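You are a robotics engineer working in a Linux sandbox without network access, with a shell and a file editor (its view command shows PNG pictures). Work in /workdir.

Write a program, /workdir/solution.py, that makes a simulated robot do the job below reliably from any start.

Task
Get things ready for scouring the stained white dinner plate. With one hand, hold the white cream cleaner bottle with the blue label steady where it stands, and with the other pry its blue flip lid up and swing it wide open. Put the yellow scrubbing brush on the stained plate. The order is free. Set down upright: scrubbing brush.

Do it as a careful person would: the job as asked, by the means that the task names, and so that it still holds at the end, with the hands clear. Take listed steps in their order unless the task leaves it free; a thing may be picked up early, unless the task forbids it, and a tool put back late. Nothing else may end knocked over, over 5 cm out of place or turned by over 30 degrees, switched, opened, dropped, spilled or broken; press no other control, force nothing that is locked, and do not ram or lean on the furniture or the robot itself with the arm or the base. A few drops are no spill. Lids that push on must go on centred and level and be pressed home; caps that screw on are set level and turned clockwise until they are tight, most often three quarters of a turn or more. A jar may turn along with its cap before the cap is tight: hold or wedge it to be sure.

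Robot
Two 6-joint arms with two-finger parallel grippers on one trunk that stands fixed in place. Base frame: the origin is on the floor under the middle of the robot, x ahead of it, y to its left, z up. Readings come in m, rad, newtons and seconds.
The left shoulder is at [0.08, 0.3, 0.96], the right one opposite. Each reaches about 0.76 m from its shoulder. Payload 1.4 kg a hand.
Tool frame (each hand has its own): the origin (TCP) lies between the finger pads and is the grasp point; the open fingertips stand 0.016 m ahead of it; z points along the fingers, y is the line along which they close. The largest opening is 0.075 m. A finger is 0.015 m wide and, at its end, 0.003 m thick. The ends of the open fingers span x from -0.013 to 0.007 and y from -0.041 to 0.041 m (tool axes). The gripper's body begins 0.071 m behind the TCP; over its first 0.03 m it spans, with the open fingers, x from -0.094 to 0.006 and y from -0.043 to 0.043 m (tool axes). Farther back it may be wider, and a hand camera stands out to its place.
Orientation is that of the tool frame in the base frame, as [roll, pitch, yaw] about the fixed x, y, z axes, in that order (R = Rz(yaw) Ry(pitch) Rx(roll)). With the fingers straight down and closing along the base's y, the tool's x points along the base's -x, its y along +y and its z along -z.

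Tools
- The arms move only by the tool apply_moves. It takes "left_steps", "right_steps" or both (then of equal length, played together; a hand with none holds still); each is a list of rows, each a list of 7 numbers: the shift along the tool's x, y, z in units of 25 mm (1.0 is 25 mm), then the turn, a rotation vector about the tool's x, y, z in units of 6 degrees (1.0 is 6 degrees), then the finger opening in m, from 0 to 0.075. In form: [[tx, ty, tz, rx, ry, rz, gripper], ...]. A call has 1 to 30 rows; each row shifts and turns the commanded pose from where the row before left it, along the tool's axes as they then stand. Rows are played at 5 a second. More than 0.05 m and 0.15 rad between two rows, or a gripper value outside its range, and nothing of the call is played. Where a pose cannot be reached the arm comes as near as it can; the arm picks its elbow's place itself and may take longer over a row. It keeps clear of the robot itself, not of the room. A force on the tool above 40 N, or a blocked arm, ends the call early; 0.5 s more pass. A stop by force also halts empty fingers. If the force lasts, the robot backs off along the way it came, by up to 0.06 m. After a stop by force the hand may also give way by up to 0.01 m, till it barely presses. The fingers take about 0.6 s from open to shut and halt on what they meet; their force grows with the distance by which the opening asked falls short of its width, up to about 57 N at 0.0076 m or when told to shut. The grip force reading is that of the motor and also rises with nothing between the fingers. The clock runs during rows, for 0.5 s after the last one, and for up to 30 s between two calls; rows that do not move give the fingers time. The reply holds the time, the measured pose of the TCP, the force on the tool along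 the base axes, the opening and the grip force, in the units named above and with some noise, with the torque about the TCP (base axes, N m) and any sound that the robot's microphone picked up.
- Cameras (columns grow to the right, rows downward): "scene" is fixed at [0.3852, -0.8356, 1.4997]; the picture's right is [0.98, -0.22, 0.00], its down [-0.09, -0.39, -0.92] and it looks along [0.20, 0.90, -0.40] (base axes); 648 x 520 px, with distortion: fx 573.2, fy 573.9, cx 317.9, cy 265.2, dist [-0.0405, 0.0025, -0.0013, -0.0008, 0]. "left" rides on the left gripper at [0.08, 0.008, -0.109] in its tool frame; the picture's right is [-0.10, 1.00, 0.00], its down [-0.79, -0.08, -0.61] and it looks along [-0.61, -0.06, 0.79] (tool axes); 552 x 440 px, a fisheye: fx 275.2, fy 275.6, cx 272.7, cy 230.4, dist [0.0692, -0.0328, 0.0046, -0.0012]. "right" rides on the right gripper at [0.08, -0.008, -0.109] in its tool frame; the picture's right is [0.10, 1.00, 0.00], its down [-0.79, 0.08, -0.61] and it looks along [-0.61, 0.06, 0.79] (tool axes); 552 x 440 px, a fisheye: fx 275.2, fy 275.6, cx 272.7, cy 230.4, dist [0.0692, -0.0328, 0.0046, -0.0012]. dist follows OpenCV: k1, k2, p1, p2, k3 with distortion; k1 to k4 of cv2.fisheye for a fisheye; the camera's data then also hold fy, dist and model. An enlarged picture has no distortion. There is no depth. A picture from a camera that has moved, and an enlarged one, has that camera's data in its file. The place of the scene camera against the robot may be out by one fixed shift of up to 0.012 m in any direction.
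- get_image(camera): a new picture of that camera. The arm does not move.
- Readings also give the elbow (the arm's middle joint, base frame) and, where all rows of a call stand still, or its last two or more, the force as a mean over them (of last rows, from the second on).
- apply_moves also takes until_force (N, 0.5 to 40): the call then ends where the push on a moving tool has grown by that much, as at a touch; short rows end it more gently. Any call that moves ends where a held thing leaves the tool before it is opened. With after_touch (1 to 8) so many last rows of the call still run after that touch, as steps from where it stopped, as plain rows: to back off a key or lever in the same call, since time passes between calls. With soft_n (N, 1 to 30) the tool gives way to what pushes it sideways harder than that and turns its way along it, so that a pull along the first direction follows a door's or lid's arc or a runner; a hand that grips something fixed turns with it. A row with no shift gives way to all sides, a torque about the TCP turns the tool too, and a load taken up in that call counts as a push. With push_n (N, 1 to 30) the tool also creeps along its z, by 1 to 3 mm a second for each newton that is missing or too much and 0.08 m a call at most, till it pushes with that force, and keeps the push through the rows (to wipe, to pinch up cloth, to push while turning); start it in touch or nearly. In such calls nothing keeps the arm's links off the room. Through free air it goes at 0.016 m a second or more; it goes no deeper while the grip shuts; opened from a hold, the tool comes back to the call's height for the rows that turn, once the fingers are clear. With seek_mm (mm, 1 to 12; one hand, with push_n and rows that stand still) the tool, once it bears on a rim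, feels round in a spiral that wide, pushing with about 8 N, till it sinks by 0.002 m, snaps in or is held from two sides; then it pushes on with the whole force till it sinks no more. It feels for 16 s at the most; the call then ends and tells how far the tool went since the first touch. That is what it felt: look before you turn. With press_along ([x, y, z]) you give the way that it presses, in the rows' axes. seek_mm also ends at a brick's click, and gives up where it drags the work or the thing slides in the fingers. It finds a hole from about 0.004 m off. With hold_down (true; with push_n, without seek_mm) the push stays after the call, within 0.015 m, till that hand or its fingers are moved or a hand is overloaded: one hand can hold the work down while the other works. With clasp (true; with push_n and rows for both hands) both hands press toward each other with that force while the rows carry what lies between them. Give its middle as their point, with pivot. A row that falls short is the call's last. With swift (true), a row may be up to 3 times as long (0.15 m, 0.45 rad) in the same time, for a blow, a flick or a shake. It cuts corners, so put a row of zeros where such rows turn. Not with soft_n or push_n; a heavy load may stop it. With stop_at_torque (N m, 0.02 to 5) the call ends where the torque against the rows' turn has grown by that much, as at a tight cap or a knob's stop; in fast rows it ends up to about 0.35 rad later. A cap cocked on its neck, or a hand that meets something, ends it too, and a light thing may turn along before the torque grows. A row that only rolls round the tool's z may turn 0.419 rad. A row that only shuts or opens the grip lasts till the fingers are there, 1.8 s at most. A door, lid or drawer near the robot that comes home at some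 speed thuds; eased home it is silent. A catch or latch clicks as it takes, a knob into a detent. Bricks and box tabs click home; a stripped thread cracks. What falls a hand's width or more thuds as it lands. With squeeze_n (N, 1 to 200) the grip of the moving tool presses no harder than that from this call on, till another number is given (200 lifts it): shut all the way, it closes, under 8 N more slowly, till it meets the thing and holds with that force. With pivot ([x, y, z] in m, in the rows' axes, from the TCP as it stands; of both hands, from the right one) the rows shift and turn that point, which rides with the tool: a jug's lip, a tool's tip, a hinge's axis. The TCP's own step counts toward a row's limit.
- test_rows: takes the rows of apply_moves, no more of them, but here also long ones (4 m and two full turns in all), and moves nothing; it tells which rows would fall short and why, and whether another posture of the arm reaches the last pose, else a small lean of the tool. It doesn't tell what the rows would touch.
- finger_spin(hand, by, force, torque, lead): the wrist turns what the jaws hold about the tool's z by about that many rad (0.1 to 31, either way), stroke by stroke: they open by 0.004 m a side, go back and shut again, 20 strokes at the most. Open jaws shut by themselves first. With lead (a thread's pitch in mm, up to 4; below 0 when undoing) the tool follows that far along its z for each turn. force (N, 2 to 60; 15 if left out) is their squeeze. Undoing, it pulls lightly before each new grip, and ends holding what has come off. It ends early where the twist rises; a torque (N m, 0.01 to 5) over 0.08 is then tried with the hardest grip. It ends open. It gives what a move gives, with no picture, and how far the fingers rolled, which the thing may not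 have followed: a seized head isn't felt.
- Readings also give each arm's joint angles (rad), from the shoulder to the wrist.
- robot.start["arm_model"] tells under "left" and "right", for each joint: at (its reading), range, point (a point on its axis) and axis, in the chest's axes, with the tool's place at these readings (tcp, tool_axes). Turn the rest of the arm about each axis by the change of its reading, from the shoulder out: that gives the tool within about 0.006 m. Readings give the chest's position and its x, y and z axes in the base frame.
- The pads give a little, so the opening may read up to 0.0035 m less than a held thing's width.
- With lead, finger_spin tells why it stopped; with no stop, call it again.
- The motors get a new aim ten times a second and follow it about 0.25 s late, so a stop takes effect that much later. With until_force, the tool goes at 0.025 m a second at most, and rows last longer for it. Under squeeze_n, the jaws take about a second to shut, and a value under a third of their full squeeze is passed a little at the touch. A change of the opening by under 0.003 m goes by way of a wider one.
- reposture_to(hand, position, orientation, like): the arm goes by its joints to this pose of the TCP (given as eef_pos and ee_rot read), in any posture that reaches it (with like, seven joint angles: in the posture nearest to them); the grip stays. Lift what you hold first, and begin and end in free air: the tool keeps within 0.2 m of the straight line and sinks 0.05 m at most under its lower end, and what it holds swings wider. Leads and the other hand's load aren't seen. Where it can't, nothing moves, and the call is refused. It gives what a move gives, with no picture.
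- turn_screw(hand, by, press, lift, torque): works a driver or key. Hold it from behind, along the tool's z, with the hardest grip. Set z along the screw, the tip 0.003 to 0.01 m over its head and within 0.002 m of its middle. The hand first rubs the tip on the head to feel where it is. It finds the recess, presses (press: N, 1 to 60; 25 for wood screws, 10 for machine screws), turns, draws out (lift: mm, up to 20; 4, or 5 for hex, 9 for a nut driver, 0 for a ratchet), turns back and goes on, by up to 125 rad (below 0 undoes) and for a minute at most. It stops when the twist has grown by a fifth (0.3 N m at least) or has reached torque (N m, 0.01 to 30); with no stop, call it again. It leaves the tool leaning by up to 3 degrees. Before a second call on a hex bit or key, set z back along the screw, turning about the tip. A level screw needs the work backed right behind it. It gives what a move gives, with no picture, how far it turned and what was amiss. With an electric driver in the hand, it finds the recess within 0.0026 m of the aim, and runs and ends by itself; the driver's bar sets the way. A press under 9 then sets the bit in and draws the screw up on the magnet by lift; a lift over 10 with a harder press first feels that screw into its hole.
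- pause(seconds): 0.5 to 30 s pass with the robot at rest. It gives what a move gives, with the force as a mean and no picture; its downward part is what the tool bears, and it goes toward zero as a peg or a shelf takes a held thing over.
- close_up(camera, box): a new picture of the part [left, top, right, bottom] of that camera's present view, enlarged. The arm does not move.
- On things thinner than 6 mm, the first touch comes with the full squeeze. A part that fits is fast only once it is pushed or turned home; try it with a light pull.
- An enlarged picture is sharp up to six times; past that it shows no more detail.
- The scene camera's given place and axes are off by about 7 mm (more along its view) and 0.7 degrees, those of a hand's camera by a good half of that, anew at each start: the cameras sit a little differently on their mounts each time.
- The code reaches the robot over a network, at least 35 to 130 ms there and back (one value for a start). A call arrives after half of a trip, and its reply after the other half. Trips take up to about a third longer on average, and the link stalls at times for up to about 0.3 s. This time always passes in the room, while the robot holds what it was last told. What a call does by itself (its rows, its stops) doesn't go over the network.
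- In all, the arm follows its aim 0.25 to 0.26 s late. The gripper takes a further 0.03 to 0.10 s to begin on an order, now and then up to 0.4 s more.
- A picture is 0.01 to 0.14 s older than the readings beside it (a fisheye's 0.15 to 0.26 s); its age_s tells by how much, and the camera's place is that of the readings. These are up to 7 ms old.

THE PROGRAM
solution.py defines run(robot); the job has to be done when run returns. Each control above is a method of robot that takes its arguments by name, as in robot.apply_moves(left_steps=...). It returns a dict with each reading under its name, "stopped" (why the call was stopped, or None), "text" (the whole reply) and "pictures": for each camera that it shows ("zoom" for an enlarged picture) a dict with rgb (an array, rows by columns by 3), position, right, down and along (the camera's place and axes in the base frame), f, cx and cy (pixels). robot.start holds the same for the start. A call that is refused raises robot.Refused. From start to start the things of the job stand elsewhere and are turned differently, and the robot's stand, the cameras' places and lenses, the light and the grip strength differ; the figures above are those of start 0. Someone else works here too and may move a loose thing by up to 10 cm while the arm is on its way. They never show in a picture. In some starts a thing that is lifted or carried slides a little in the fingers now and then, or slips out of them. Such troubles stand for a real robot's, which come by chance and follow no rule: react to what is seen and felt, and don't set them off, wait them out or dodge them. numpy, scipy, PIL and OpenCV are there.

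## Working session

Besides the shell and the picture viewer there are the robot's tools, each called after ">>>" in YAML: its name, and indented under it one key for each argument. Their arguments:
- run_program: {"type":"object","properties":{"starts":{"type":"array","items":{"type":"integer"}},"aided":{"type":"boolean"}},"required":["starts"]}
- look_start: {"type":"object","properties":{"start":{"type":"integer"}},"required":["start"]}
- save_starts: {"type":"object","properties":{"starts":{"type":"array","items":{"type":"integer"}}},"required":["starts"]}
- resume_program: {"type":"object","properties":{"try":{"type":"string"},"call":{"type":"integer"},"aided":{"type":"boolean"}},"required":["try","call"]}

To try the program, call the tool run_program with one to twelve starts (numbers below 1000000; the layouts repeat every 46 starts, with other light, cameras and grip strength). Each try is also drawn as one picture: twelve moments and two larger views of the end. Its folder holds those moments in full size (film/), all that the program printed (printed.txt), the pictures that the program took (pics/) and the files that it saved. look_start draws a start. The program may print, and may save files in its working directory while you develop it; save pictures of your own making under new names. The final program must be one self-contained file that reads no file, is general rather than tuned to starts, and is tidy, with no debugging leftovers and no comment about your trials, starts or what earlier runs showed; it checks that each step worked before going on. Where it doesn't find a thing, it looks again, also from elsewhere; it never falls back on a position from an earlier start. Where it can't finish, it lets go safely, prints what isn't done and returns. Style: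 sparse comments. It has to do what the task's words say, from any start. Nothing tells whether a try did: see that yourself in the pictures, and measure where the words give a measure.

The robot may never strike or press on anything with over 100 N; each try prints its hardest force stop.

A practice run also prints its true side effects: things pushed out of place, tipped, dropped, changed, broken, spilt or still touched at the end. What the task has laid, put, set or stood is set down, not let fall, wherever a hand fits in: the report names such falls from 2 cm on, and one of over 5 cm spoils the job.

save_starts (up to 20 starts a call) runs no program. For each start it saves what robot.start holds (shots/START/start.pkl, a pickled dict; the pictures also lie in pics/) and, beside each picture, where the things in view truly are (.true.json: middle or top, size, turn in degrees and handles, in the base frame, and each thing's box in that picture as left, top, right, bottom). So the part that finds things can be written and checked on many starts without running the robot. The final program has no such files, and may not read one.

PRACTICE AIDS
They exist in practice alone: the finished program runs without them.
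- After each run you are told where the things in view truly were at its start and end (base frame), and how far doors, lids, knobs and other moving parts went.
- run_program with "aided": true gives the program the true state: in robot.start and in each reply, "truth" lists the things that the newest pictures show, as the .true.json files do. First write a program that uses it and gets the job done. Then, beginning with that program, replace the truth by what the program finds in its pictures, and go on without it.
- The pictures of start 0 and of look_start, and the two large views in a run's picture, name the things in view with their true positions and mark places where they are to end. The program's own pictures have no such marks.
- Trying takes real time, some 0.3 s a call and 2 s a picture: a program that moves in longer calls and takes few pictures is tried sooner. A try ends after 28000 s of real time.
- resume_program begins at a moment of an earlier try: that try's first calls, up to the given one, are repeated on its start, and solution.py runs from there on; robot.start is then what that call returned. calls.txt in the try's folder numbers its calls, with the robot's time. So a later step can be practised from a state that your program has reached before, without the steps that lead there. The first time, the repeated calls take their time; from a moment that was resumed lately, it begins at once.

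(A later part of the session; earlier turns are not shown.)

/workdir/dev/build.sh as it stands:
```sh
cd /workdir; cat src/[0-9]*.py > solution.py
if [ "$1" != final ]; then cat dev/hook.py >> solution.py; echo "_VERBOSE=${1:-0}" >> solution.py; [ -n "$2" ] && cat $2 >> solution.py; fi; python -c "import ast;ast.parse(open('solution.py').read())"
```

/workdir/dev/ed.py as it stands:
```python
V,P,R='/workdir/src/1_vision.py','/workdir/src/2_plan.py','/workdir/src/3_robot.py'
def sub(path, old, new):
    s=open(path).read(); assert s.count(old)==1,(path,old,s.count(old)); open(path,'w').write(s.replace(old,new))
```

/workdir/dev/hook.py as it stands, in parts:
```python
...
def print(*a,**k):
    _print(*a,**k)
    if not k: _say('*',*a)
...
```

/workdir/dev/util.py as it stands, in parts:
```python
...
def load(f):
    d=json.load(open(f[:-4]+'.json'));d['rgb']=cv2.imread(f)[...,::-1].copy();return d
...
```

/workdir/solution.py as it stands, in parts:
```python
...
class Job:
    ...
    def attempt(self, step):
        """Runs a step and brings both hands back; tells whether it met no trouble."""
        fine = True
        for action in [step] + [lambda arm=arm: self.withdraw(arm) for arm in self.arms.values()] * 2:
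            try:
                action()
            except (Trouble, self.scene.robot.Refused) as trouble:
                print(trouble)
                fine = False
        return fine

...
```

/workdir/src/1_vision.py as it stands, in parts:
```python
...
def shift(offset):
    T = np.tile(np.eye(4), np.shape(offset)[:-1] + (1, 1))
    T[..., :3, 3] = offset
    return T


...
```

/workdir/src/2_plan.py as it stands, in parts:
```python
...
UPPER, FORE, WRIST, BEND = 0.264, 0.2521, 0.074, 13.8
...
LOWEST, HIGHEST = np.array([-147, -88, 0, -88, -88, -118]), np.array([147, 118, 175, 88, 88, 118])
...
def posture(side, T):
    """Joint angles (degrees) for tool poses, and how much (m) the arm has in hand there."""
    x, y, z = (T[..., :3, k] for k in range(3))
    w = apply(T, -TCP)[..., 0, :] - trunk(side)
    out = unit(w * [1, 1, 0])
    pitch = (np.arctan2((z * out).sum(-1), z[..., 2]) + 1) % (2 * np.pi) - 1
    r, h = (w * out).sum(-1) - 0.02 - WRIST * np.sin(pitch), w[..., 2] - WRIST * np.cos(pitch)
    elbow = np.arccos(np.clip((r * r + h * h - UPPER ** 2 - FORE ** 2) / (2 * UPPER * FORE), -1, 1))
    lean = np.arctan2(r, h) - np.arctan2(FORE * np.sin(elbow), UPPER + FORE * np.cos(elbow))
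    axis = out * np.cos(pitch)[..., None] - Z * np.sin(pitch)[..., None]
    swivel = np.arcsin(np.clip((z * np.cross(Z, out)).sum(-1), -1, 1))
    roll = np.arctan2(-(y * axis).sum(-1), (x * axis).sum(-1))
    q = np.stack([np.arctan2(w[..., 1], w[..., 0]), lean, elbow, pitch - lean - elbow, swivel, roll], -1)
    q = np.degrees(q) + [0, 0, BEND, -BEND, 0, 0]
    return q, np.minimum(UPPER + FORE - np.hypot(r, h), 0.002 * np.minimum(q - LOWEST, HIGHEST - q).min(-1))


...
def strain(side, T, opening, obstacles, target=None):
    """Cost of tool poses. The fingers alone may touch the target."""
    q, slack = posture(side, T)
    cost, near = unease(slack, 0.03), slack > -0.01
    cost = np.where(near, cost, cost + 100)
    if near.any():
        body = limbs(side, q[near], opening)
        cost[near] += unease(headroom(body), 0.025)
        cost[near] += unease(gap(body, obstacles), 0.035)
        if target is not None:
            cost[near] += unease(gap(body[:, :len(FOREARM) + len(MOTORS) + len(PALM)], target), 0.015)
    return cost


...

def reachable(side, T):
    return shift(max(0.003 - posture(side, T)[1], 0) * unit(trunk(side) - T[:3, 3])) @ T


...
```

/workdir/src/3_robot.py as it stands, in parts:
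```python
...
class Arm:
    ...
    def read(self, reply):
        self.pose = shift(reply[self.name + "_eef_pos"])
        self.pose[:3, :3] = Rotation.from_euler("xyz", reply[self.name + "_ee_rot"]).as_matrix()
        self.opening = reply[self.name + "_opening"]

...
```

View /workdir/runs/055_start229/film.png

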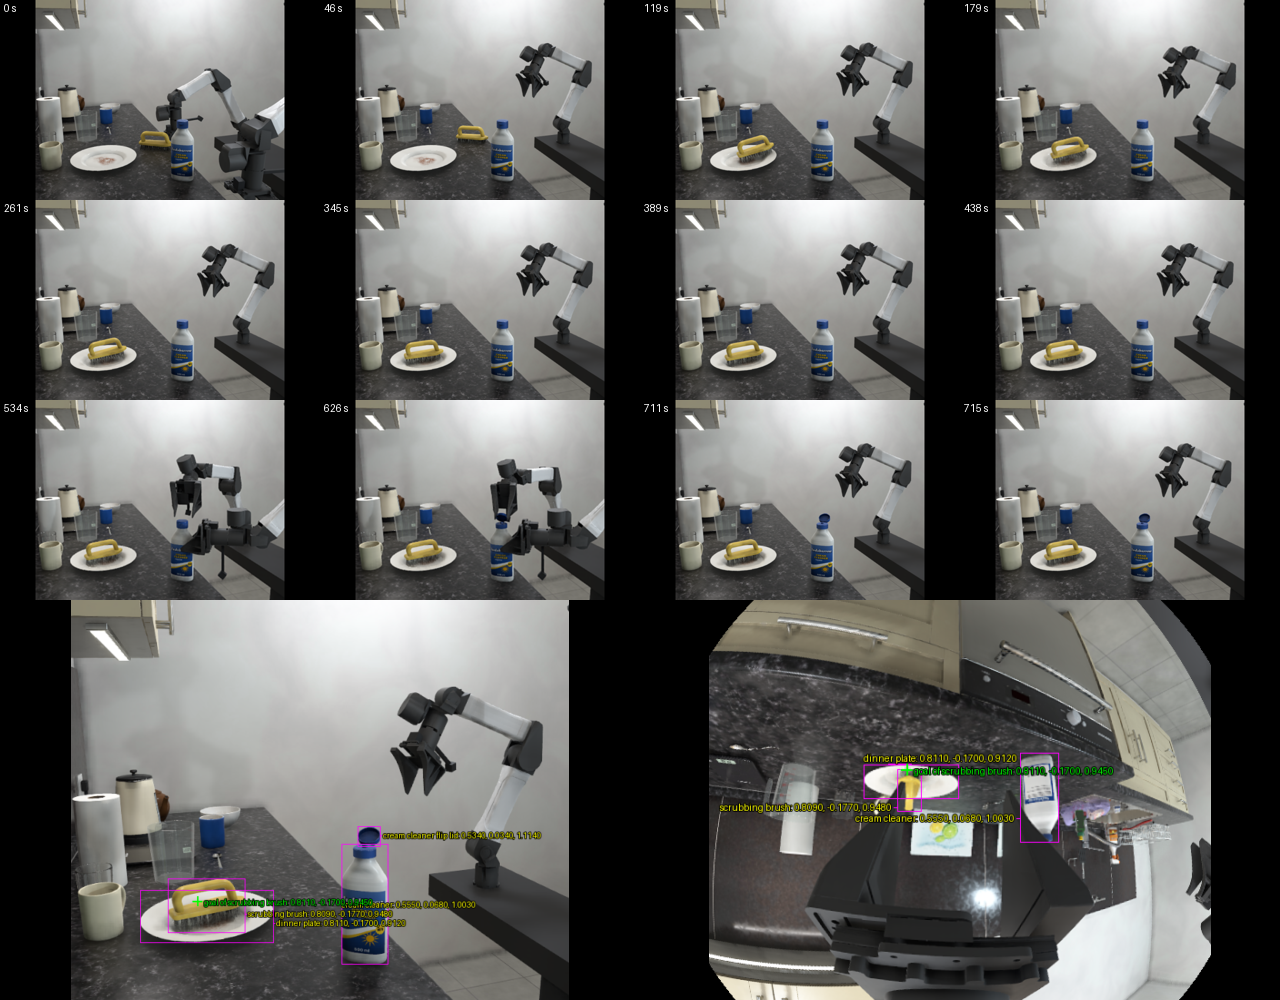

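```bash
cd /workdir && ls runs/055_start229 | grep -v fit | head; sed -n 70,78p runs/055_start229/calls.txt | cut -c1-260; sed -n 76,135p runs/055_start229/dbg.txt | grep -E "^c|carry|settle|plan|jaws|lower" | cut -c1-110 | head -48; python - <<'E'
import pickle,numpy as np
Q=pickle.load(open('/workdir/runs/055_start229/q.pkl','rb'))
for k,(n,a,p,j) in enumerate(Q[:75]):
    if j==0: print(k,n,a.round(1),p.round(1))
E
```

```text
calls.txt
dbg.txt
film
film.png
pics
printed.txt
q.pkl
solution.py
70 99.5 s close_up
71 100.5 s apply_moves
72 102.9 s apply_moves
73 103.9 s apply_moves
74 106.1 s apply_moves
75 107.1 s apply_moves
76 108.3 s apply_moves
77 109.1 s apply_moves
78 110.6 s apply_moves
  settle right 2 [-0.1  0.4 -0.4] [0.3 0.  0.2] stretch [ -0.  -0. -22.]
  settle right 3 [9.5 1.2 2.4] [-0.1  1.2  0.1] stretch [ -1.   0. -12.]
c212 apply_moves stopped in row 5 (right hand): the force on the tool passed its limit at 40 N (the readings a
plan brush 6.2 -1 h-172 t18 r24 w60 [778 -180 911|0.0 0.0 169.5|0]
  settle right 2 [-1.   1.  -0.3] [-0.1 -0.  -0.1] stretch [ -1.   0. -23.]
  settle right 1 [-0.2  1.1  0.3] [-0.2  0.2 -0. ] stretch [ -1.  -1. -24.]
c241 apply_moves stopped in row 1 (right hand): the force on the tool passed its limit at 40 N (the readings a
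plan brush 6.2 -1 h-172 t18 r24 w60 [778 -180 911|0.0 0.0 169.5|0]
  settle right 2 [-0.3  0.8 -0.7] [-0.3 -0.1  0. ] stretch [  2.  -1. -12.]
  settle right 1 [-1.2 -1.   1. ] [ 0.2 -0.1 -0.1] stretch [  0.  -1. -13.]
c270 apply_moves stopped in row 1 (right hand): the force on the tool passed its limit at 40 N (the readings a
plan brush 6.0 -1 h172 t18 r-24 w60 [778 -180 911|0.0 0.0 199.5|0]
  settle right 3 [3.6 4.1 1.1] [-0.6  0.2 -0.1] stretch [ 2. -2. -7.]
  settle right 2 [-1.3 -0.8 -0.6] [0.2 0.1 0.2] stretch [  1.  -1. -16.]
c304 apply_moves stopped in row 1 (right hand): the force on the tool passed its limit at 40 N (the readings a
plan brush 5.9 -1 h172 t18 r-24 w60 [778 -181 911|0.0 0.0 199.4|0]
24 1 [  5.    4.6 112.7  -6.9 -30.8  10.4] [  4.8   5.7 113.3  -6.  -30.4  10.3]
25 1 [  5.    3.9 109.9  -3.4 -30.8  10.4] [  4.8   5.1 110.6  -2.4 -30.6  10.4]
26 1 [  5.9   8.8 104.4  -3.7 -26.    8.4] [  5.5   8.8 105.2  -2.6 -25.9   8.9]
27 1 [  6.5  14.3  99.7  -5.3 -20.9   6.5] [  6.2  14.4 100.3  -3.5 -21.3   7.1]
28 1 [  7.   19.9  92.1  -3.9 -15.7   4.7] [  6.6  19.8  93.   -2.8 -15.6   5. ]
29 1 [  7.4  26.1  83.9  -2.3 -10.3   2.9] [  7.   26.   84.9  -1.3 -10.4   3. ]
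30 1 [ 7.7 33.1 73.2  1.2 -4.9  1.2] [ 7.3 33.2 73.4  2.8 -5.1  1.5]
31 1 [ 7.9 41.5 59.9  6.   0.6 -0.6] [ 7.5 41.5 60.   7.7  0.5 -0.3]
32 1 [ 8.1 53.6 38.6 15.3  6.1 -2.3] [ 7.8 53.5 39.5 15.6  5.8 -2. ]
33 1 [ 8.1 53.  41.4 13.1  6.1 -2.3] [ 7.8 54.3 40.9 14.8  5.8 -2. ]
34 9 [ 8.1 53.  41.4 13.1  6.1 -2.3] [ 8.  53.9 40.7 15.6  6.2 -2.1]
35 1 [ 8.1 53.  41.4 13.1  6.1 -2.3] [ 8.2 54.  41.9 12.8  5.9 -2.2]
36 9 [ 8.1 53.  41.4 13.1  6.1 -2.3] [ 8.2 53.5 41.9 12.4  5.9 -2.5]
37 1 [ 8.1 53.  41.4 13.1  6.1 -2.3] [ 8.1 53.3 42.1 13.1  6.3 -2.5]
38 9 [ 8.1 53.  41.4 13.1  6.1 -2.3] [ 8.1 53.1 40.8 13.7  6.4 -2.3]
39 1 [ 7.6 61.1 26.1 20.5  6.8 -2.5] [ 7.8 58.2 29.7 17.4  6.6 -2.3]
40 9 [ 7.6 61.1 26.1 20.5  6.8 -2.5] [ 7.6 59.8 27.4 19.6  6.7 -2.2]
41 1 [ 7.6 61.1 26.2 20.4  6.8 -2.5] [ 7.5 60.2 28.1 19.6  6.9 -2.3]
42 1 [ 7.7 60.2 33.5 17.5  6.5 -2.6] [ 7.6 61.2 33.7 19.6  6.6 -2.7]
43 1 [ 7.7 59.4 37.4 14.4  6.5 -2.6] [ 7.6 59.8 35.1 14.3  6.6 -2.7]
44 1 [ 7.7 60.4 32.9 17.9  6.5 -2.6] [ 7.7 59.  34.7 17.6  6.6 -2.6]
57 1 [ 8.3 57.3 26.  26.   3.9 -3.8] [ 8.3 56.2 29.3 24.9  3.9 -3.8]
58 1 [ 8.3 56.8 25.8 26.7  3.9 -3.8] [ 8.4 56.1 28.6 26.6  3.9 -3.8]
59 1 [ 8.6 56.9 25.9 25.5  3.2 -3.9] [ 8.5 58.3 27.8 27.   3.4 -3.9]
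60 1 [ 8.8 55.4 25.1 26.5  2.6 -4. ] [ 8.6 56.9 26.4 27.3  2.9 -3.9]
61 1 [ 9.  56.4 25.7 23.9  1.9 -4.1] [ 8.8 56.8 27.6 25.3  2.3 -4.1]
62 1 [ 9.2 57.  26.9 21.   1.2 -4.3] [ 9.1 57.8 27.8 23.1  1.5 -4.1]
63 1 [ 9.5 55.5 31.  17.3  0.5 -4.4] [ 9.2 57.9 31.8 19.6  1.  -4.1]
64 1 [ 9.7 56.6 25.9 20.  -0.1 -4.6] [ 9.6 55.7 29.  19.7  0.1 -4.4]
65 1 [ 9.9 52.6 41.7  7.3 -0.8 -4.8] [ 9.6 54.9 42.4 10.5 -0.1 -4.7]
66 1 [ 9.9 51.9 45.6  4.1 -0.8 -4.8] [ 9.7 53.  46.   5.5 -0.5 -4.6]
67 9 [ 9.9 51.9 45.6  4.1 -0.8 -4.8] [10.1 52.8 46.6  5.5 -0.9 -4.9]
68 1 [ 9.9 51.9 45.6  4.1 -0.8 -4.8] [ 9.9 52.5 46.5  4.5 -0.8 -4.8]
69 9 [ 9.9 51.9 45.6  4.1 -0.8 -4.8] [ 9.8 52.1 45.5  4.  -0.5 -4.5]
70 1 [10.  62.3 26.2 13.1 -0.7 -4.5] [10.  61.9 24.5 13.3 -0.4 -4.5]
71 1 [ 9.9 62.5 32.3 12.8 -0.6 -4.7] [10.  62.4 32.5 12.4 -0.8 -4.7]
72 1 [ 9.9 61.7 36.1  9.7 -0.6 -4.7] [10.  61.  35.9  8.8 -0.8 -4.7]
73 1 [ 9.9 62.6 32.  13.  -0.6 -4.7] [10.  60.3 33.7 11.2 -0.6 -4.7]
```

```bash
cd /workdir && python - <<'E'
import pickle,numpy as np,glob
for d in sorted(glob.glob('runs/04[3-5]*')+glob.glob('runs/05[45]*')):
    try: Q=pickle.load(open(d+'/q.pkl','rb'))
    except: continue
    a=np.array([q[1][2] for q in Q]);p=np.array([q[2][2] for q in Q])
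    if a.min()<35:
        k=np.flatnonzero(a<33.5);T=open(d+'/dbg.txt').read()
        print(d[5:],len(Q),'min cmd %.0f meas %.0f'%(a.min(),p.min()),'n',len(k),'range',k[[0,-1]] if len(k) else '', 'stops',T.count('passed its limit')//2,[l for l in T.split('\n') if 'plan hold' in l][-1:])
E
grep -l "passed its limit" runs/*/dbg.txt
```

```text
043_start145 253 min cmd 26 meas 25 n 20 range [ 65 247] stops 0 ['plan hold 14.5 1 h-7 t12 r0 z-107']
043_start163 149 min cmd 32 meas 32 n 1 range [26 26] stops 0 ['plan hold 2.1 -1 h0 t4 r0 z-89']
043_start165 167 min cmd 19 meas 19 n 8 range [24 41] stops 0 ['plan hold 14.8 -1 h108 t-26 r0 z-34']
043_start171 125 min cmd 32 meas 32 n 2 range [33 34] stops 0 ['plan hold 7.4 1 h0 t12 r0 z-107']
043_start173 271 min cmd 23 meas 14 n 59 range [ 18 233] stops 0 ['plan hold 9.9 -1 h7 t4 r0 z-89']
043_start176 170 min cmd 33 meas 31 n 13 range [100 167] stops 0 ['plan hold 10.6 -1 h48 t-26 r0 z-34']
043_start178 118 min cmd 26 meas 27 n 6 range [ 57 115] stops 0 ['plan hold 11.9 -1 h120 t-26 r0 z-34']
044_start185 123 min cmd 32 meas 34 n 1 range [28 28] stops 0 ['plan hold 1.5 -1 h0 t4 r0 z-89']
044_start186 117 min cmd 32 meas 36 n 1 range [30 30] stops 0 ['plan hold 1.4 -1 h0 t4 r0 z-89']
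044_start189 96 min cmd 26 meas 25 n 10 range [30 45] stops 0 ['plan hold 1.3 -1 h0 t4 r0 z-89']
044_start190 188 min cmd 26 meas 23 n 13 range [29 71] stops 0 ['plan hold 6.6 1 h180 t12 r0 z-107']
044_start192 162 min cmd 26 meas 29 n 2 range [ 95 156] stops 0 ['plan hold 6.8 1 h0 t12 r0 z-107']
044_start194 142 min cmd 26 meas 24 n 14 range [28 46] stops 0 ['plan hold 4.7 -1 h0 t4 r0 z-89']
044_start195 140 min cmd 34 meas 33 n 0 range  stops 0 ['plan hold 1.8 -1 h0 t4 r0 z-89']
044_start196 212 min cmd 26 meas 23 n 15 range [ 77 209] stops 0 ['plan hold 6.4 -1 h-14 t4 r0 z-89']
045_start198 136 min cmd 25 meas 24 n 7 range [ 37 131] stops 0 ['plan hold 3.6 -1 h180 t12 r0 z-107']
045_start200 181 min cmd 30 meas 29 n 8 range [ 7 76] stops 0 ['plan hold 1.4 1 h180 t4 r0 z-89']
045_start201 128 min cmd 26 meas 24 n 8 range [33 46] stops 0 ['plan hold 2.6 1 h0 t12 r0 z-107']
045_start202 104 min cmd 26 meas 20 n 13 range [32 44] stops 0 ['plan hold 1.3 -1 h0 t4 r0 z-89']
045_start203 101 min cmd 34 meas 33 n 0 range  stops 0 ['plan hold 2.0 -1 h0 t12 r0 z-107']
045_start204 174 min cmd 33 meas 33 n 6 range [72 77] stops 0 ['plan hold 1.9 1 h180 t4 r0 z-89']
045_start205 116 min cmd 26 meas 28 n 3 range [22 30] stops 0 ['plan hold 2.1 1 h180 t12 r0 z-107']
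045_start206 158 min cmd 34 meas 35 n 0 range  stops 0 ['plan hold 1.3 -1 h0 t4 r0 z-89']
045_start207 128 min cmd 26 meas 24 n 8 range [ 66 125] stops 0 ['plan hold 2.3 -1 h180 t4 r0 z-89']
054_start208 102 min cmd 33 meas 34 n 1 range [24 24] stops 0 ['plan hold 1.3 -1 h0 t4 r0 z-89']
054_start210 190 min cmd 16 meas 16 n 5 range [ 32 113] stops 0 ['plan hold 1.4 -1 h0 t4 r0 z-89']
054_start213 199 min cmd 34 meas 35 n 0 range  stops 0 ['plan hold 5.0 1 h0 t12 r0 z-107']
054_start216 120 min cmd 27 meas 26 n 6 range [42 47] stops 0 ['plan hold 1.3 1 h180 t4 r0 z-89']
054_start220 127 min cmd 26 meas 29 n 14 range [24 43] stops 0 ['plan hold 1.4 -1 h0 t4 r0 z-89']
054_start221 175 min cmd 29 meas 28 n 13 range [ 76 118] stops 0 ['plan hold 1.5 -1 h0 t4 r0 z-89']
055_start223 107 min cmd 26 meas 25 n 7 range [26 36] stops 0 ['plan hold 1.3 -1 h0 t4 r0 z-89']
055_start225 168 min cmd 29 meas 27 n 1 range [64 64] stops 0 ['plan hold 1.6 -1 h0 t4 r0 z-89']
055_start227 111 min cmd 29 meas 27 n 1 range [60 60] stops 0 ['plan hold 3.7 -1 h0 t12 r0 z-107']
055_start228 116 min cmd 26 meas 24 n 6 range [34 45] stops 0 ['plan hold 1.7 -1 h180 t12 r0 z-107']
055_start229 286 min cmd 25 meas 23 n 42 range [ 39 189] stops 8 ['plan hold 1.6 1 h180 t4 r0 z-89']
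055_start235 102 min cmd 26 meas 25 n 7 range [31 37] stops 0 ['plan hold 1.3 -1 h0 t4 r0 z-89']
055_start237 207 min cmd 34 meas 35 n 0 range  stops 0 ['plan hold 15.6 -1 h108 t-26 r0 z-34']
055_start240 137 min cmd 33 meas 36 n 1 range [23 23] stops 0 ['plan hold 5.7 -1 h0 t12 r0 z-107']
runs/055_start229/dbg.txt
```

```bash
cd /workdir && python - <<'E'
import sys;sys.path.insert(0,'dev')
from ed import *
sub(P,'''def reachable(side, T):
    return shift(max(0.003 - posture(side, T)[1], 0)''','''def reachable(side, T):
    """The pose drawn in till the elbow stays bent, since a straight arm reads its own friction as a great force."""
    return shift(max(0.0065 - posture(side, T)[1], 0)''')
E
bash dev/build.sh 0; grep -n "def posture" -A16 src/2_plan.py | tail -2
```

```text
36-
37-
```

```bash
cd /workdir && python - <<'E'
import sys;sys.path.insert(0,'dev')
from ed import *
sub(P,'and how much (m) the arm has in hand there."""','and how much reach (m) the arm has to spare there."""')
sub(P,"""    q = np.degrees(q) + [0, 0, BEND, -BEND, 0, 0]
    return q, np.minimum(UPPER + FORE - np.hypot(r, h), 0.002 * np.minimum(q - LOWEST, HIGHEST - q).min(-1))
""","""    return np.degrees(q) + [0, 0, BEND, -BEND, 0, 0], UPPER + FORE - np.hypot(r, h)
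""")
sub(P,"""    q, slack = posture(side, T)
    cost, near""","""    q, reach = posture(side, T)
    slack = np.minimum(reach, 0.002 * np.minimum(q - LOWEST, HIGHEST - q).min(-1))
    cost, near""")
E
bash dev/build.sh 0; awk 'length>120' src/*.py
```

```text
(no output)
```

>>> run_program:
  starts: [229,173,145,178,165,257,263,265]
  aided: true

```text
start 229: the program ran to its end; ended at 316 s after 208 calls; force stops 0; side effects: none; picture: runs/056_start229/film.png
truly, at the start (base frame, m): cream cleaner middle [0.553, 0.063, 1.003], turned 147.0 degrees; cream cleaner flip lid middle [0.553, 0.063, 1.11], turned to -0.0 degrees (shut 0.0, open 150.0); scrubbing brush middle [0.564, -0.247, 0.942], turned 151.0 degrees; dinner plate middle [0.811, -0.17, 0.912], turned -90.0 degrees; dishwasher power button middle [0.495, 0.23, 0.771], slid to -0.0 (shut 0.0, open 0.002); dishwasher program dial middle [0.486, 0.17, 0.777], turned to 0.0 degrees (shut 0.0, open 240.0); dishwasher start button middle [0.495, -0.11, 0.771], slid to -0.0 (shut 0.0, open 0.002); middle cupboard drawer middle [0.706, -0.436, 0.771], slid to 0.0 (shut 0.0, open 0.473)
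truly, at the end (base frame, m): cream cleaner middle [0.557, 0.069, 1.003], turned 148.0 degrees; cream cleaner flip lid middle [0.537, 0.036, 1.116], turned to 141.8 degrees (shut 0.0, open 150.0); scrubbing brush middle [0.771, -0.179, 0.956], turned -170.0 degrees; dinner plate middle [0.811, -0.17, 0.912], turned -90.0 degrees
truly, parts that move: cream cleaner flip lid turns from 0 (shut) to 150 (open) degrees: -0 at the start, -0 to 141.8 on the way, 141.8 at the end; dishwasher power button slides from 0 (shut) to 2 (open) mm: -0 at the start, -0 to -0 on the way, -0 at the end; dishwasher program dial turns from 0 (shut) to 240 (open) degrees: 0 at the start, 0 to 0 on the way, 0 at the end; dishwasher start button slides from 0 (shut) to 2 (open) mm: -0 at the start, -0 to -0 on the way, -0 at the end; middle cupboard drawer slides from 0 (shut) to 473 (open) mm: 0 at the start, 0 to 0 on the way, 0 at the end

start 173: the program ran to its end; ended at 505 s after 343 calls; force stops 0; side effects: none; picture: runs/056_start173/film.png
truly, at the start (base frame, m): cream cleaner middle [0.616, -0.005, 1.003], turned -10.0 degrees; cream cleaner flip lid middle [0.616, -0.005, 1.11], turned to -0.0 degrees (shut 0.0, open 150.0); scrubbing brush middle [0.49, -0.231, 0.942], turned -72.0 degrees; dinner plate middle [0.77, -0.293, 0.912], turned -90.0 degrees; dishwasher power button middle [0.395, 0.18, 0.771], slid to -0.0 (shut 0.0, open 0.002); dishwasher start button middle [0.395, -0.16, 0.771], slid to -0.0 (shut 0.0, open 0.002); dishwasher program dial middle [0.386, 0.12, 0.777], turned to 0.0 degrees (shut 0.0, open 240.0); middle cupboard drawer middle [0.606, -0.486, 0.771], slid to 0.0 (shut 0.0, open 0.473)
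truly, at the end (base frame, m): cream cleaner middle [0.617, -0.007, 1.003], turned -2.0 degrees; cream cleaner flip lid middle [0.618, 0.033, 1.114], turned to 150.0 degrees (shut 0.0, open 150.0); scrubbing brush middle [0.765, -0.292, 0.948], turned 4.0 degrees; dinner plate middle [0.77, -0.293, 0.912], turned -90.0 degrees; dishwasher start button middle [0.395, -0.16, 0.771], slid to -0.0 (shut 0.0, open 0.002); dishwasher program dial middle [0.386, 0.12, 0.777], turned to 0.0 degrees (shut 0.0, open 240.0)
truly, parts that move: cream cleaner flip lid turns from 0 (shut) to 150 (open) degrees: -0 at the start, -0 to 150 on the way, 150 at the end; dishwasher power button slides from 0 (shut) to 2 (open) mm: -0 at the start, -0 to -0 on the way, -0 at the end; dishwasher start button slides from 0 (shut) to 2 (open) mm: -0 at the start, -0 to -0 on the way, -0 at the end; dishwasher program dial turns from 0 (shut) to 240 (open) degrees: 0 at the start, 0 to 0 on the way, 0 at the end; middle cupboard drawer slides from 0 (shut) to 473 (open) mm: 0 at the start, 0 to 0 on the way, 0 at the end
the brush has been moved

start 145: the program ran to its end; ended at 528 s after 347 calls; force stops 0; side effects: none; picture: runs/056_start145/film.png
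truly, at the start (base frame, m): cream cleaner middle [0.62, 0.137, 1.003], turned -43.0 degrees; cream cleaner flip lid middle [0.62, 0.137, 1.11], turned to -0.0 degrees (shut 0.0, open 150.0); scrubbing brush middle [0.565, -0.057, 0.942], turned -62.0 degrees; dinner plate middle [0.805, -0.113, 0.912], turned -2.0 degrees; dishwasher power button middle [0.445, 0.23, 0.771], slid to -0.0 (shut 0.0, open 0.002); dishwasher program dial middle [0.436, 0.17, 0.777], turned to 0.0 degrees (shut 0.0, open 240.0); dishwasher start button middle [0.445, -0.11, 0.771], slid to -0.0 (shut 0.0, open 0.002); middle cupboard drawer middle [0.656, -0.436, 0.771], slid to 0.0 (shut 0.0, open 0.473)
truly, at the end (base frame, m): cream cleaner middle [0.61, 0.126, 1.003], turned -47.0 degrees; cream cleaner flip lid middle [0.638, 0.153, 1.115], turned to 144.4 degrees (shut 0.0, open 150.0); scrubbing brush middle [0.778, -0.121, 0.956], turned 13.0 degrees; dinner plate middle [0.805, -0.113, 0.912], turned -2.0 degrees; dishwasher program dial middle [0.436, 0.17, 0.777], turned to 0.0 degrees (shut 0.0, open 240.0)
truly, parts that move: cream cleaner flip lid turns from 0 (shut) to 150 (open) degrees: -0 at the start, -0 to 144.4 on the way, 144.4 at the end; dishwasher power button slides from 0 (shut) to 2 (open) mm: -0 at the start, -0 to -0 on the way, -0 at the end; dishwasher program dial turns from 0 (shut) to 240 (open) degrees: 0 at the start, 0 to 0 on the way, 0 at the end; dishwasher start button slides from 0 (shut) to 2 (open) mm: -0 at the start, -0 to -0 on the way, -0 at the end; middle cupboard drawer slides from 0 (shut) to 473 (open) mm: 0 at the start, 0 to 0 on the way, 0 at the end

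start 178: the program ran to its end; ended at 317 s after 209 calls; force stops 0; side effects: none; picture: runs/056_start178/film.png
truly, at the start (base frame, m): cream cleaner middle [0.533, 0.294, 1.003], turned -53.0 degrees; cream cleaner flip lid middle [0.533, 0.294, 1.11], turned to -0.0 degrees (shut 0.0, open 150.0); scrubbing brush middle [0.532, 0.098, 0.942], turned -137.0 degrees; dinner plate middle [0.718, -0.17, 0.912], turned -179.0 degrees; dishwasher power button middle [0.395, 0.18, 0.771], slid to -0.0 (shut 0.0, open 0.002); dishwasher start button middle [0.395, -0.16, 0.771], slid to -0.0 (shut 0.0, open 0.002); dishwasher program dial middle [0.386, 0.12, 0.777], turned to 0.0 degrees (shut 0.0, open 240.0); middle cupboard drawer middle [0.606, -0.486, 0.771], slid to 0.0 (shut 0.0, open 0.473)
truly, at the end (base frame, m): cream cleaner middle [0.53, 0.292, 1.003], turned -55.0 degrees; cream cleaner flip lid middle [0.561, 0.314, 1.116], turned to 142.1 degrees (shut 0.0, open 150.0); scrubbing brush middle [0.722, -0.169, 0.948], turned -171.0 degrees; dinner plate middle [0.718, -0.17, 0.912], turned -179.0 degrees; dishwasher start button middle [0.395, -0.16, 0.771], slid to -0.0 (shut 0.0, open 0.002); dishwasher program dial middle [0.386, 0.12, 0.777], turned to 0.0 degrees (shut 0.0, open 240.0)
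truly, parts that move: cream cleaner flip lid turns from 0 (shut) to 150 (open) degrees: -0 at the start, -0 to 142.1 on the way, 142.1 at the end; dishwasher power button slides from 0 (shut) to 2 (open) mm: -0 at the start, -0 to -0 on the way, -0 at the end; dishwasher start button slides from 0 (shut) to 2 (open) mm: -0 at the start, -0 to -0 on the way, -0 at the end; dishwasher program dial turns from 0 (shut) to 240 (open) degrees: 0 at the start, 0 to 0 on the way, 0 at the end; middle cupboard drawer slides from 0 (shut) to 473 (open) mm: 0 at the start, 0 to 0 on the way, 0 at the end; pull nozzle slides from 0 (shut) to 4 (open) mm: -0 at the start, -0 to -0 on the way, -0 at the end
the right hand was stopped: stopped in row 1 (right hand): the held thing left the tool; the commanded pose is now the measured one

start 165: the program ran to its end; ended at 451 s after 304 calls; force stops 0; side effects: none; picture: runs/056_start165/film.png
truly, at the start (base frame, m): cream cleaner middle [0.632, 0.268, 1.003], turned -62.0 degrees; cream cleaner flip lid middle [0.632, 0.268, 1.11], turned to -0.0 degrees (shut 0.0, open 150.0); scrubbing brush middle [0.573, -0.041, 0.942], turned -93.0 degrees; dinner plate middle [0.803, -0.082, 0.912], turned 86.0 degrees; dishwasher power button middle [0.445, 0.23, 0.771], slid to -0.0 (shut 0.0, open 0.002); dishwasher program dial middle [0.436, 0.17, 0.777], turned to 0.0 degrees (shut 0.0, open 240.0); dishwasher start button middle [0.445, -0.11, 0.771], slid to -0.0 (shut 0.0, open 0.002); middle cupboard drawer middle [0.656, -0.436, 0.771], slid to 0.0 (shut 0.0, open 0.473)
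truly, at the end (base frame, m): cream cleaner middle [0.626, 0.265, 1.003], turned -62.0 degrees; cream cleaner flip lid middle [0.661, 0.283, 1.115], turned to 145.7 degrees (shut 0.0, open 150.0); scrubbing brush middle [0.775, -0.095, 0.956], turned -149.0 degrees; dinner plate middle [0.803, -0.082, 0.912], turned 86.0 degrees; dishwasher program dial middle [0.436, 0.17, 0.777], turned to 0.0 degrees (shut 0.0, open 240.0)
truly, parts that move: cream cleaner flip lid turns from 0 (shut) to 150 (open) degrees: -0 at the start, -0 to 145.7 on the way, 145.7 at the end; dishwasher power button slides from 0 (shut) to 2 (open) mm: -0 at the start, -0 to -0 on the way, -0 at the end; dishwasher program dial turns from 0 (shut) to 240 (open) degrees: 0 at the start, 0 to 0 on the way, 0 at the end; dishwasher start button slides from 0 (shut) to 2 (open) mm: -0 at the start, -0 to -0 on the way, -0 at the end; middle cupboard drawer slides from 0 (shut) to 473 (open) mm: 0 at the start, 0 to 0 on the way, 0 at the end; pull nozzle slides from 0 (shut) to 4 (open) mm: -0 at the start, -0 to -0 on the way, -0 at the end; plug ring turns from 0 (shut) to 100 (open) degrees: -0 at the start, -0 to -0 on the way, -0 at the end

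start 257: the program ran to its end; ended at 454 s after 305 calls; force stops 0; side effects: none; picture: runs/056_start257/film.png
truly, at the start (base frame, m): cream cleaner middle [0.632, 0.268, 1.003], turned -62.0 degrees; cream cleaner flip lid middle [0.632, 0.268, 1.11], turned to -0.0 degrees (shut 0.0, open 150.0); scrubbing brush middle [0.573, -0.041, 0.942], turned -93.0 degrees; dinner plate middle [0.803, -0.082, 0.912], turned 86.0 degrees; dishwasher power button middle [0.445, 0.23, 0.771], slid to -0.0 (shut 0.0, open 0.002); dishwasher program dial middle [0.436, 0.17, 0.777], turned to 0.0 degrees (shut 0.0, open 240.0); dishwasher start button middle [0.445, -0.11, 0.771], slid to -0.0 (shut 0.0, open 0.002); middle cupboard drawer middle [0.656, -0.436, 0.771], slid to 0.0 (shut 0.0, open 0.473)
truly, at the end (base frame, m): cream cleaner middle [0.63, 0.264, 1.003], turned -62.0 degrees; cream cleaner flip lid middle [0.664, 0.282, 1.116], turned to 143.2 degrees (shut 0.0, open 150.0); scrubbing brush middle [0.777, -0.091, 0.955], turned -146.0 degrees; dinner plate middle [0.803, -0.082, 0.912], turned 86.0 degrees; dishwasher program dial middle [0.436, 0.17, 0.777], turned to 0.0 degrees (shut 0.0, open 240.0)
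truly, parts that move: cream cleaner flip lid turns from 0 (shut) to 150 (open) degrees: -0 at the start, -0 to 143.2 on the way, 143.2 at the end; dishwasher power button slides from 0 (shut) to 2 (open) mm: -0 at the start, -0 to -0 on the way, -0 at the end; dishwasher program dial turns from 0 (shut) to 240 (open) degrees: 0 at the start, 0 to 0 on the way, 0 at the end; dishwasher start button slides from 0 (shut) to 2 (open) mm: -0 at the start, -0 to -0 on the way, -0 at the end; middle cupboard drawer slides from 0 (shut) to 473 (open) mm: 0 at the start, 0 to 0 on the way, 0 at the end; pull nozzle slides from 0 (shut) to 4 (open) mm: -0 at the start, -0 to -0 on the way, -0 at the end; plug ring turns from 0 (shut) to 100 (open) degrees: -0 at the start, -0 to -0 on the way, -0 at the end

start 263: the program ran to its end; ended at 392 s after 261 calls; force stops 0; side effects: none; picture: runs/056_start263/film.png
truly, at the start (base frame, m): cream cleaner middle [0.526, 0.284, 1.003], turned -25.0 degrees; cream cleaner flip lid middle [0.526, 0.284, 1.11], turned to -0.0 degrees (shut 0.0, open 150.0); scrubbing brush middle [0.506, -0.146, 0.942], turned 130.0 degrees; dinner plate middle [0.752, -0.087, 0.912], turned 87.0 degrees; dishwasher power button middle [0.395, 0.28, 0.771], slid to -0.0 (shut 0.0, open 0.002); dishwasher program dial middle [0.386, 0.22, 0.777], turned to 0.0 degrees (shut 0.0, open 240.0); dishwasher start button middle [0.395, -0.06, 0.771], slid to -0.0 (shut 0.0, open 0.002); middle cupboard drawer middle [0.606, -0.386, 0.771], slid to 0.0 (shut 0.0, open 0.473); teaspoon middle [0.65, -0.55, 0.907], turned -90.0 degrees
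truly, at the end (base frame, m): cream cleaner middle [0.515, 0.261, 1.003], turned -24.0 degrees; cream cleaner flip lid middle [0.531, 0.296, 1.115], turned to 146.1 degrees (shut 0.0, open 150.0); scrubbing brush middle [0.748, -0.086, 0.948], turned -173.0 degrees; dinner plate middle [0.752, -0.087, 0.912], turned 87.0 degrees; dishwasher program dial middle [0.386, 0.22, 0.777], turned to 0.0 degrees (shut 0.0, open 240.0)
truly, parts that move: cream cleaner flip lid turns from 0 (shut) to 150 (open) degrees: -0 at the start, -0 to 146.1 on the way, 146.1 at the end; dishwasher power button slides from 0 (shut) to 2 (open) mm: -0 at the start, -0 to -0 on the way, -0 at the end; dishwasher program dial turns from 0 (shut) to 240 (open) degrees: 0 at the start, 0 to 0 on the way, 0 at the end; dishwasher start button slides from 0 (shut) to 2 (open) mm: -0 at the start, -0 to -0 on the way, -0 at the end; middle cupboard drawer slides from 0 (shut) to 473 (open) mm: 0 at the start, 0 to 0 on the way, 0 at the end

start 265: the program ran to its end; ended at 410 s after 286 calls; force stops 0; side effects: none; picture: runs/056_start265/film.png
truly, at the start (base frame, m): cream cleaner middle [0.616, -0.005, 1.003], turned -10.0 degrees; cream cleaner flip lid middle [0.616, -0.005, 1.11], turned to -0.0 degrees (shut 0.0, open 150.0); scrubbing brush middle [0.49, -0.231, 0.942], turned -72.0 degrees; dinner plate middle [0.77, -0.293, 0.912], turned -90.0 degrees; dishwasher power button middle [0.395, 0.18, 0.771], slid to -0.0 (shut 0.0, open 0.002); dishwasher start button middle [0.395, -0.16, 0.771], slid to -0.0 (shut 0.0, open 0.002); dishwasher program dial middle [0.386, 0.12, 0.777], turned to 0.0 degrees (shut 0.0, open 240.0); middle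 cupboard drawer middle [0.606, -0.486, 0.771], slid to 0.0 (shut 0.0, open 0.473)
truly, at the end (base frame, m): cream cleaner middle [0.614, -0.003, 1.003], turned -4.0 degrees; cream cleaner flip lid middle [0.617, 0.036, 1.115], turned to 144.4 degrees (shut 0.0, open 150.0); scrubbing brush middle [0.767, -0.293, 0.948], turned 2.0 degrees; dinner plate middle [0.77, -0.293, 0.912], turned -90.0 degrees; dishwasher start button middle [0.395, -0.16, 0.771], slid to -0.0 (shut 0.0, open 0.002); dishwasher program dial middle [0.386, 0.12, 0.777], turned to 0.0 degrees (shut 0.0, open 240.0)
truly, parts that move: cream cleaner flip lid turns from 0 (shut) to 150 (open) degrees: -0 at the start, -0 to 144.4 on the way, 144.4 at the end; dishwasher power button slides from 0 (shut) to 2 (open) mm: -0 at the start, -0 to -0 on the way, -0 at the end; dishwasher start button slides from 0 (shut) to 2 (open) mm: -0 at the start, -0 to -0 on the way, -0 at the end; dishwasher program dial turns from 0 (shut) to 240 (open) degrees: 0 at the start, 0 to 0 on the way, 0 at the end; middle cupboard drawer slides from 0 (shut) to 473 (open) mm: 0 at the start, 0 to 0 on the way, 0 at the end
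the brush has been moved
```

```bash
cd /workdir && python - <<'E'
import glob,re,numpy as np
for d in sorted(glob.glob('runs/04[3-5]*')+glob.glob('runs/05[4-6]*')):
    T=open(d+'/dbg.txt').read()
    P=np.array([[float(a),float(b),float(c)] for a,b,c in re.findall(r'(?:Bottle|Cap) q.* true \[(\S+) (\S+) \S+\|(\S+)',T)])
    e=np.hypot(*(P-P[0])[:,:2].T);s=int(d.split('start')[1])
    if e.max()>13: print(d[5:],'layout',s%46,'max %.0f end %.0f tilt %.0f'%(e.max(),e[-1],P[:,2].max()),re.findall(r'plan hold ([\d.]+ ?-?\d?)',T))
E
grep -B3 "been moved" runs/056_start265/dbg.txt | cut -c1-120;  grep -B3 "been moved" runs/056_start173/dbg.txt | cut -c1-120
```

```text
043_start145 layout 7 max 15 end 12 tilt 1 ['16.0 -1', '8.8 1', '7.1 1', '6.1 1', '4.7 1', '14.5 1']
043_start165 layout 27 max 65 end 6 tilt 1 ['30.0', '30.0', '30.0', '30.0', '13.2 -1', '11.0 -1', '6.4 1', '14.8 -1']
044_start188 layout 4 max 13 end 13 tilt 2 ['4.1 -1']
044_start190 layout 6 max 20 end 20 tilt 1 ['6.6 1']
045_start188 layout 4 max 16 end 14 tilt 2 ['4.1 -1']
055_start237 layout 7 max 30 end 7 tilt 1 ['18.6 -1', '16.1 -1', '8.9 1', '7.2 1', '5.8 1', '15.6 -1']
056_start145 layout 7 max 16 end 15 tilt 1 ['16.0 -1', '8.7 1', '7.1 1', '6.1 1', '4.7 1', '14.1 1']
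056_start165 layout 27 max 63 end 7 tilt 1 ['30.0', '30.0', '30.0', '30.0', '13.1 -1', '11.0 -1', '6.4 1', '15.0 -1']
056_start257 layout 27 max 62 end 4 tilt 1 ['30.0', '30.0', '30.0', '19.2 -1', '12.7 -1', '11.1 -1', '5.5 1', '13.4 -1']
056_start263 layout 33 max 30 end 25 tilt 3 ['26.4 -1', '15.8 -1', '13.1 -1', '13.0 -1', '8.6 1', '6.0 1', '13.7 -1']
fit13 c74 Brush q0.95 [517 -219 903|-0.1 -0.5 316.7|0] true [510 -227 900|0.0 0.0 -42.0] S 0.11
fit14 c76 Brush q0.94 [462 -202 903|-0.2 -0.6 316.5|0] true [455 -210 900|0.0 0.0 -42.0] S 0.11
fit15 c78 Brush q0.96 [460 -214 905|-0.3 -0.2 316.6|-0] true [455 -210 900|0.0 0.0 -42.0] H 0.04
* the brush has been moved
fit04 c19 Brush q0.95 [482 -223 902|0.1 0.7 287.2|-0] true [490 -231 900|0.0 0.0 -72.0] S 0.11
fit05 c21 Brush q0.94 [422 -218 902|0.2 0.7 287.3|-0] true [430 -226 900|0.0 0.0 -72.0] S 0.11
fit06 c23 Brush q0.97 [430 -216 896|1.5 0.2 283.6|0] true [430 -226 900|0.0 0.0 -72.0] H 0.04
* the brush has been moved
```

```bash
cd /workdir && python - <<'E'
import sys;sys.path.insert(0,'dev')
from ed import *
sub(R,"except (Trouble, self.scene.robot.Refused) as trouble:","except (Trouble, self.scene.robot.Refused, ValueError, cv2.error) as trouble:")
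E
rm -rf src_v5; cp -r src src_v5; bash dev/build.sh final; awk 'length>120' solution.py; wc -l solution.py; grep -n "truth\|open(\|pickle\|#" solution.py | grep -v "# ----" | cut -c1-170; python -m pyflakes solution.py 2>&1 | head; python - <<'E'
import re,ast
s=open('/workdir/solution.py').read();t=ast.parse(s)
names={n.name for n in ast.walk(t) if isinstance(n,(ast.FunctionDef,ast.ClassDef))}|{n.id for n in ast.walk(t) if isinstance(n,ast.Name)}|{n.attr for n in ast.walk(t) if isinstance(n,ast.Attribute) and isinstance(n.ctx,ast.Store)}
print([n for n in names if len(re.findall(r'\b'+n+r'\b',s))<2])
E
sed -n '/^class Job/,/def drift/p' solution.py
```

```text
1183 solution.py
271:    least, likely, sure = 0.3, 0.45, 0.62  # qualities of a fit: to follow it, to accept it, to look no further
307:    fallen, propped = 105.5, 80  # its roll with the handle on the counter and on the plate's rim
586:Grips = namedtuple("Grips", "poses costs opening")  # tool poses in the brush's frame
774:        self.aim, self.bias = self.pose, np.eye(4)  # the commanded pose is bias @ aim
925:        if thing is BRUSH and norm(x[3:5]) > 6:  # one end is on the plate
1056:    def lid_open(self):
1127:                onward = (frame(x) @ CAP.swing(before + turn))[:3, 2]  # the lead takes up the arm's play
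1180:    if not job.lid_open():
python3.13: No module named pyflakes
['bool', 'Exception', 'sorted', 'ValueError']
class Job:
    def __init__(self, robot):
        self.arms = {side: Arm(robot, side) for side in (1, -1)}
        self.scene = Camera(robot, "scene")
        self.known, self.glimpses, self.holder, self.home, self.origin = {}, {}, None, None, None
        self.set_down, self.lid_touched, self.failed_pries, self.alarms = False, False, 0, 0

    def obstacles(self, side=None, but=None):
        things = [thing.solid(x) for thing, x in self.known.items() if thing is not but]
        return np.vstack(things + ([self.arms[-side].solid()] if side else []))

    # ------------------------------------------------------------ looking

    def lookouts(self):
        """The fixed camera, the hands' cameras, then all again with the arms elsewhere."""
        yield self.scene, np.eye(4)
        for arm in self.arms.values():
            yield arm.camera, arm.pose
        for arm in self.arms.values():
            arm.exit = 0.0, 0.0
            arm.travel(arm.aside)
            yield self.scene, np.eye(4)
            for heading in (0, -50):
                arm.travel(arm.rest, shift(arm.rest[:3, 3]) @ tool(heading * arm.side, 58))
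                yield arm.camera, arm.pose
            self.withdraw(arm)

    def look(self, thing, camera, pose):
        """The quality and the parameters of the thing's best fit from one lookout."""
        fixed, best = camera is self.scene, (0.0, None)
        lean = 1 if fixed and thing is not BRUSH else 4
        spread = [0.1, 0.1, 0.012 if fixed else 0.03, lean, lean, 10, 0.2]
        last = [self.known[thing]] if thing in self.known else []
        for x in last + candidates(camera.view(pose), thing):
            x = np.r_[x[:6], (last or [x])[0][6:]]
            view = camera.view(pose, thing.corners(x), 0.06)
            for y, doubt in thing.stances(x):
                quality, y = locate(view, thing, turned(y, thing.yaws), 0.04, spread)
                doubt += 0.01 * max(norm(y[3:5]) - 10, 0) + 5 * max(abs(y[2] - x[2]) - 2.5 * spread[2], 0)
                best = max(best, (quality * thing.whole(view, y) - doubt, y), key=lambda item: item[0])
                if best[0] > 0.8:
                    break
            if best[0] > thing.sure:
                break
        quality, x = best
        if quality > thing.likely and thing is PLATE and fixed:
            camera.error[2] += COUNTER - x[2]
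        if quality > thing.likely and thing is BOTTLE and self.lid_touched:
            x[6] = locate_lid(camera.view(pose, x[:3] + 0.01 * Z, 0.07), x, [x[6], *LID_ANGLES])[1][6]
        return best

    def find(self, thing):
        quality, x = self.glimpses.pop(thing, (0.0, None))
        for n, lookout in enumerate(self.lookouts()):
            quality, x = max((quality, x), self.look(thing, *lookout), key=lambda item: item[0])
            if quality > (thing.sure if n < 2 else thing.likely):
                break
        for arm in self.arms.values():
            self.withdraw(arm)
        if quality <= thing.likely:
            raise Trouble(f"the {thing.name} is not to be seen")
        if thing is BRUSH and norm(x[3:5]) > 6:  # one end is on the plate
            self.known[thing] = np.r_[x[:2], COUNTER + 0.008, x[3:]]
        else:
            self.known[thing] = np.r_[standing(thing, x, x[5])[:6], x[6:]]

    def drift(self, thing):
```

```bash
cd /workdir && wc -l solution.py && cp solution.py /tmp/sol_check.py && bash dev/build.sh final && diff solution.py /tmp/sol_check.py && echo same; python -m py_compile solution.py && echo ok; grep -n "truth\|open(\|imwrite\|dbg" solution.py
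```

```text
1183 solution.py
same
ok
1056:    def lid_open(self):
1180:    if not job.lid_open():
```

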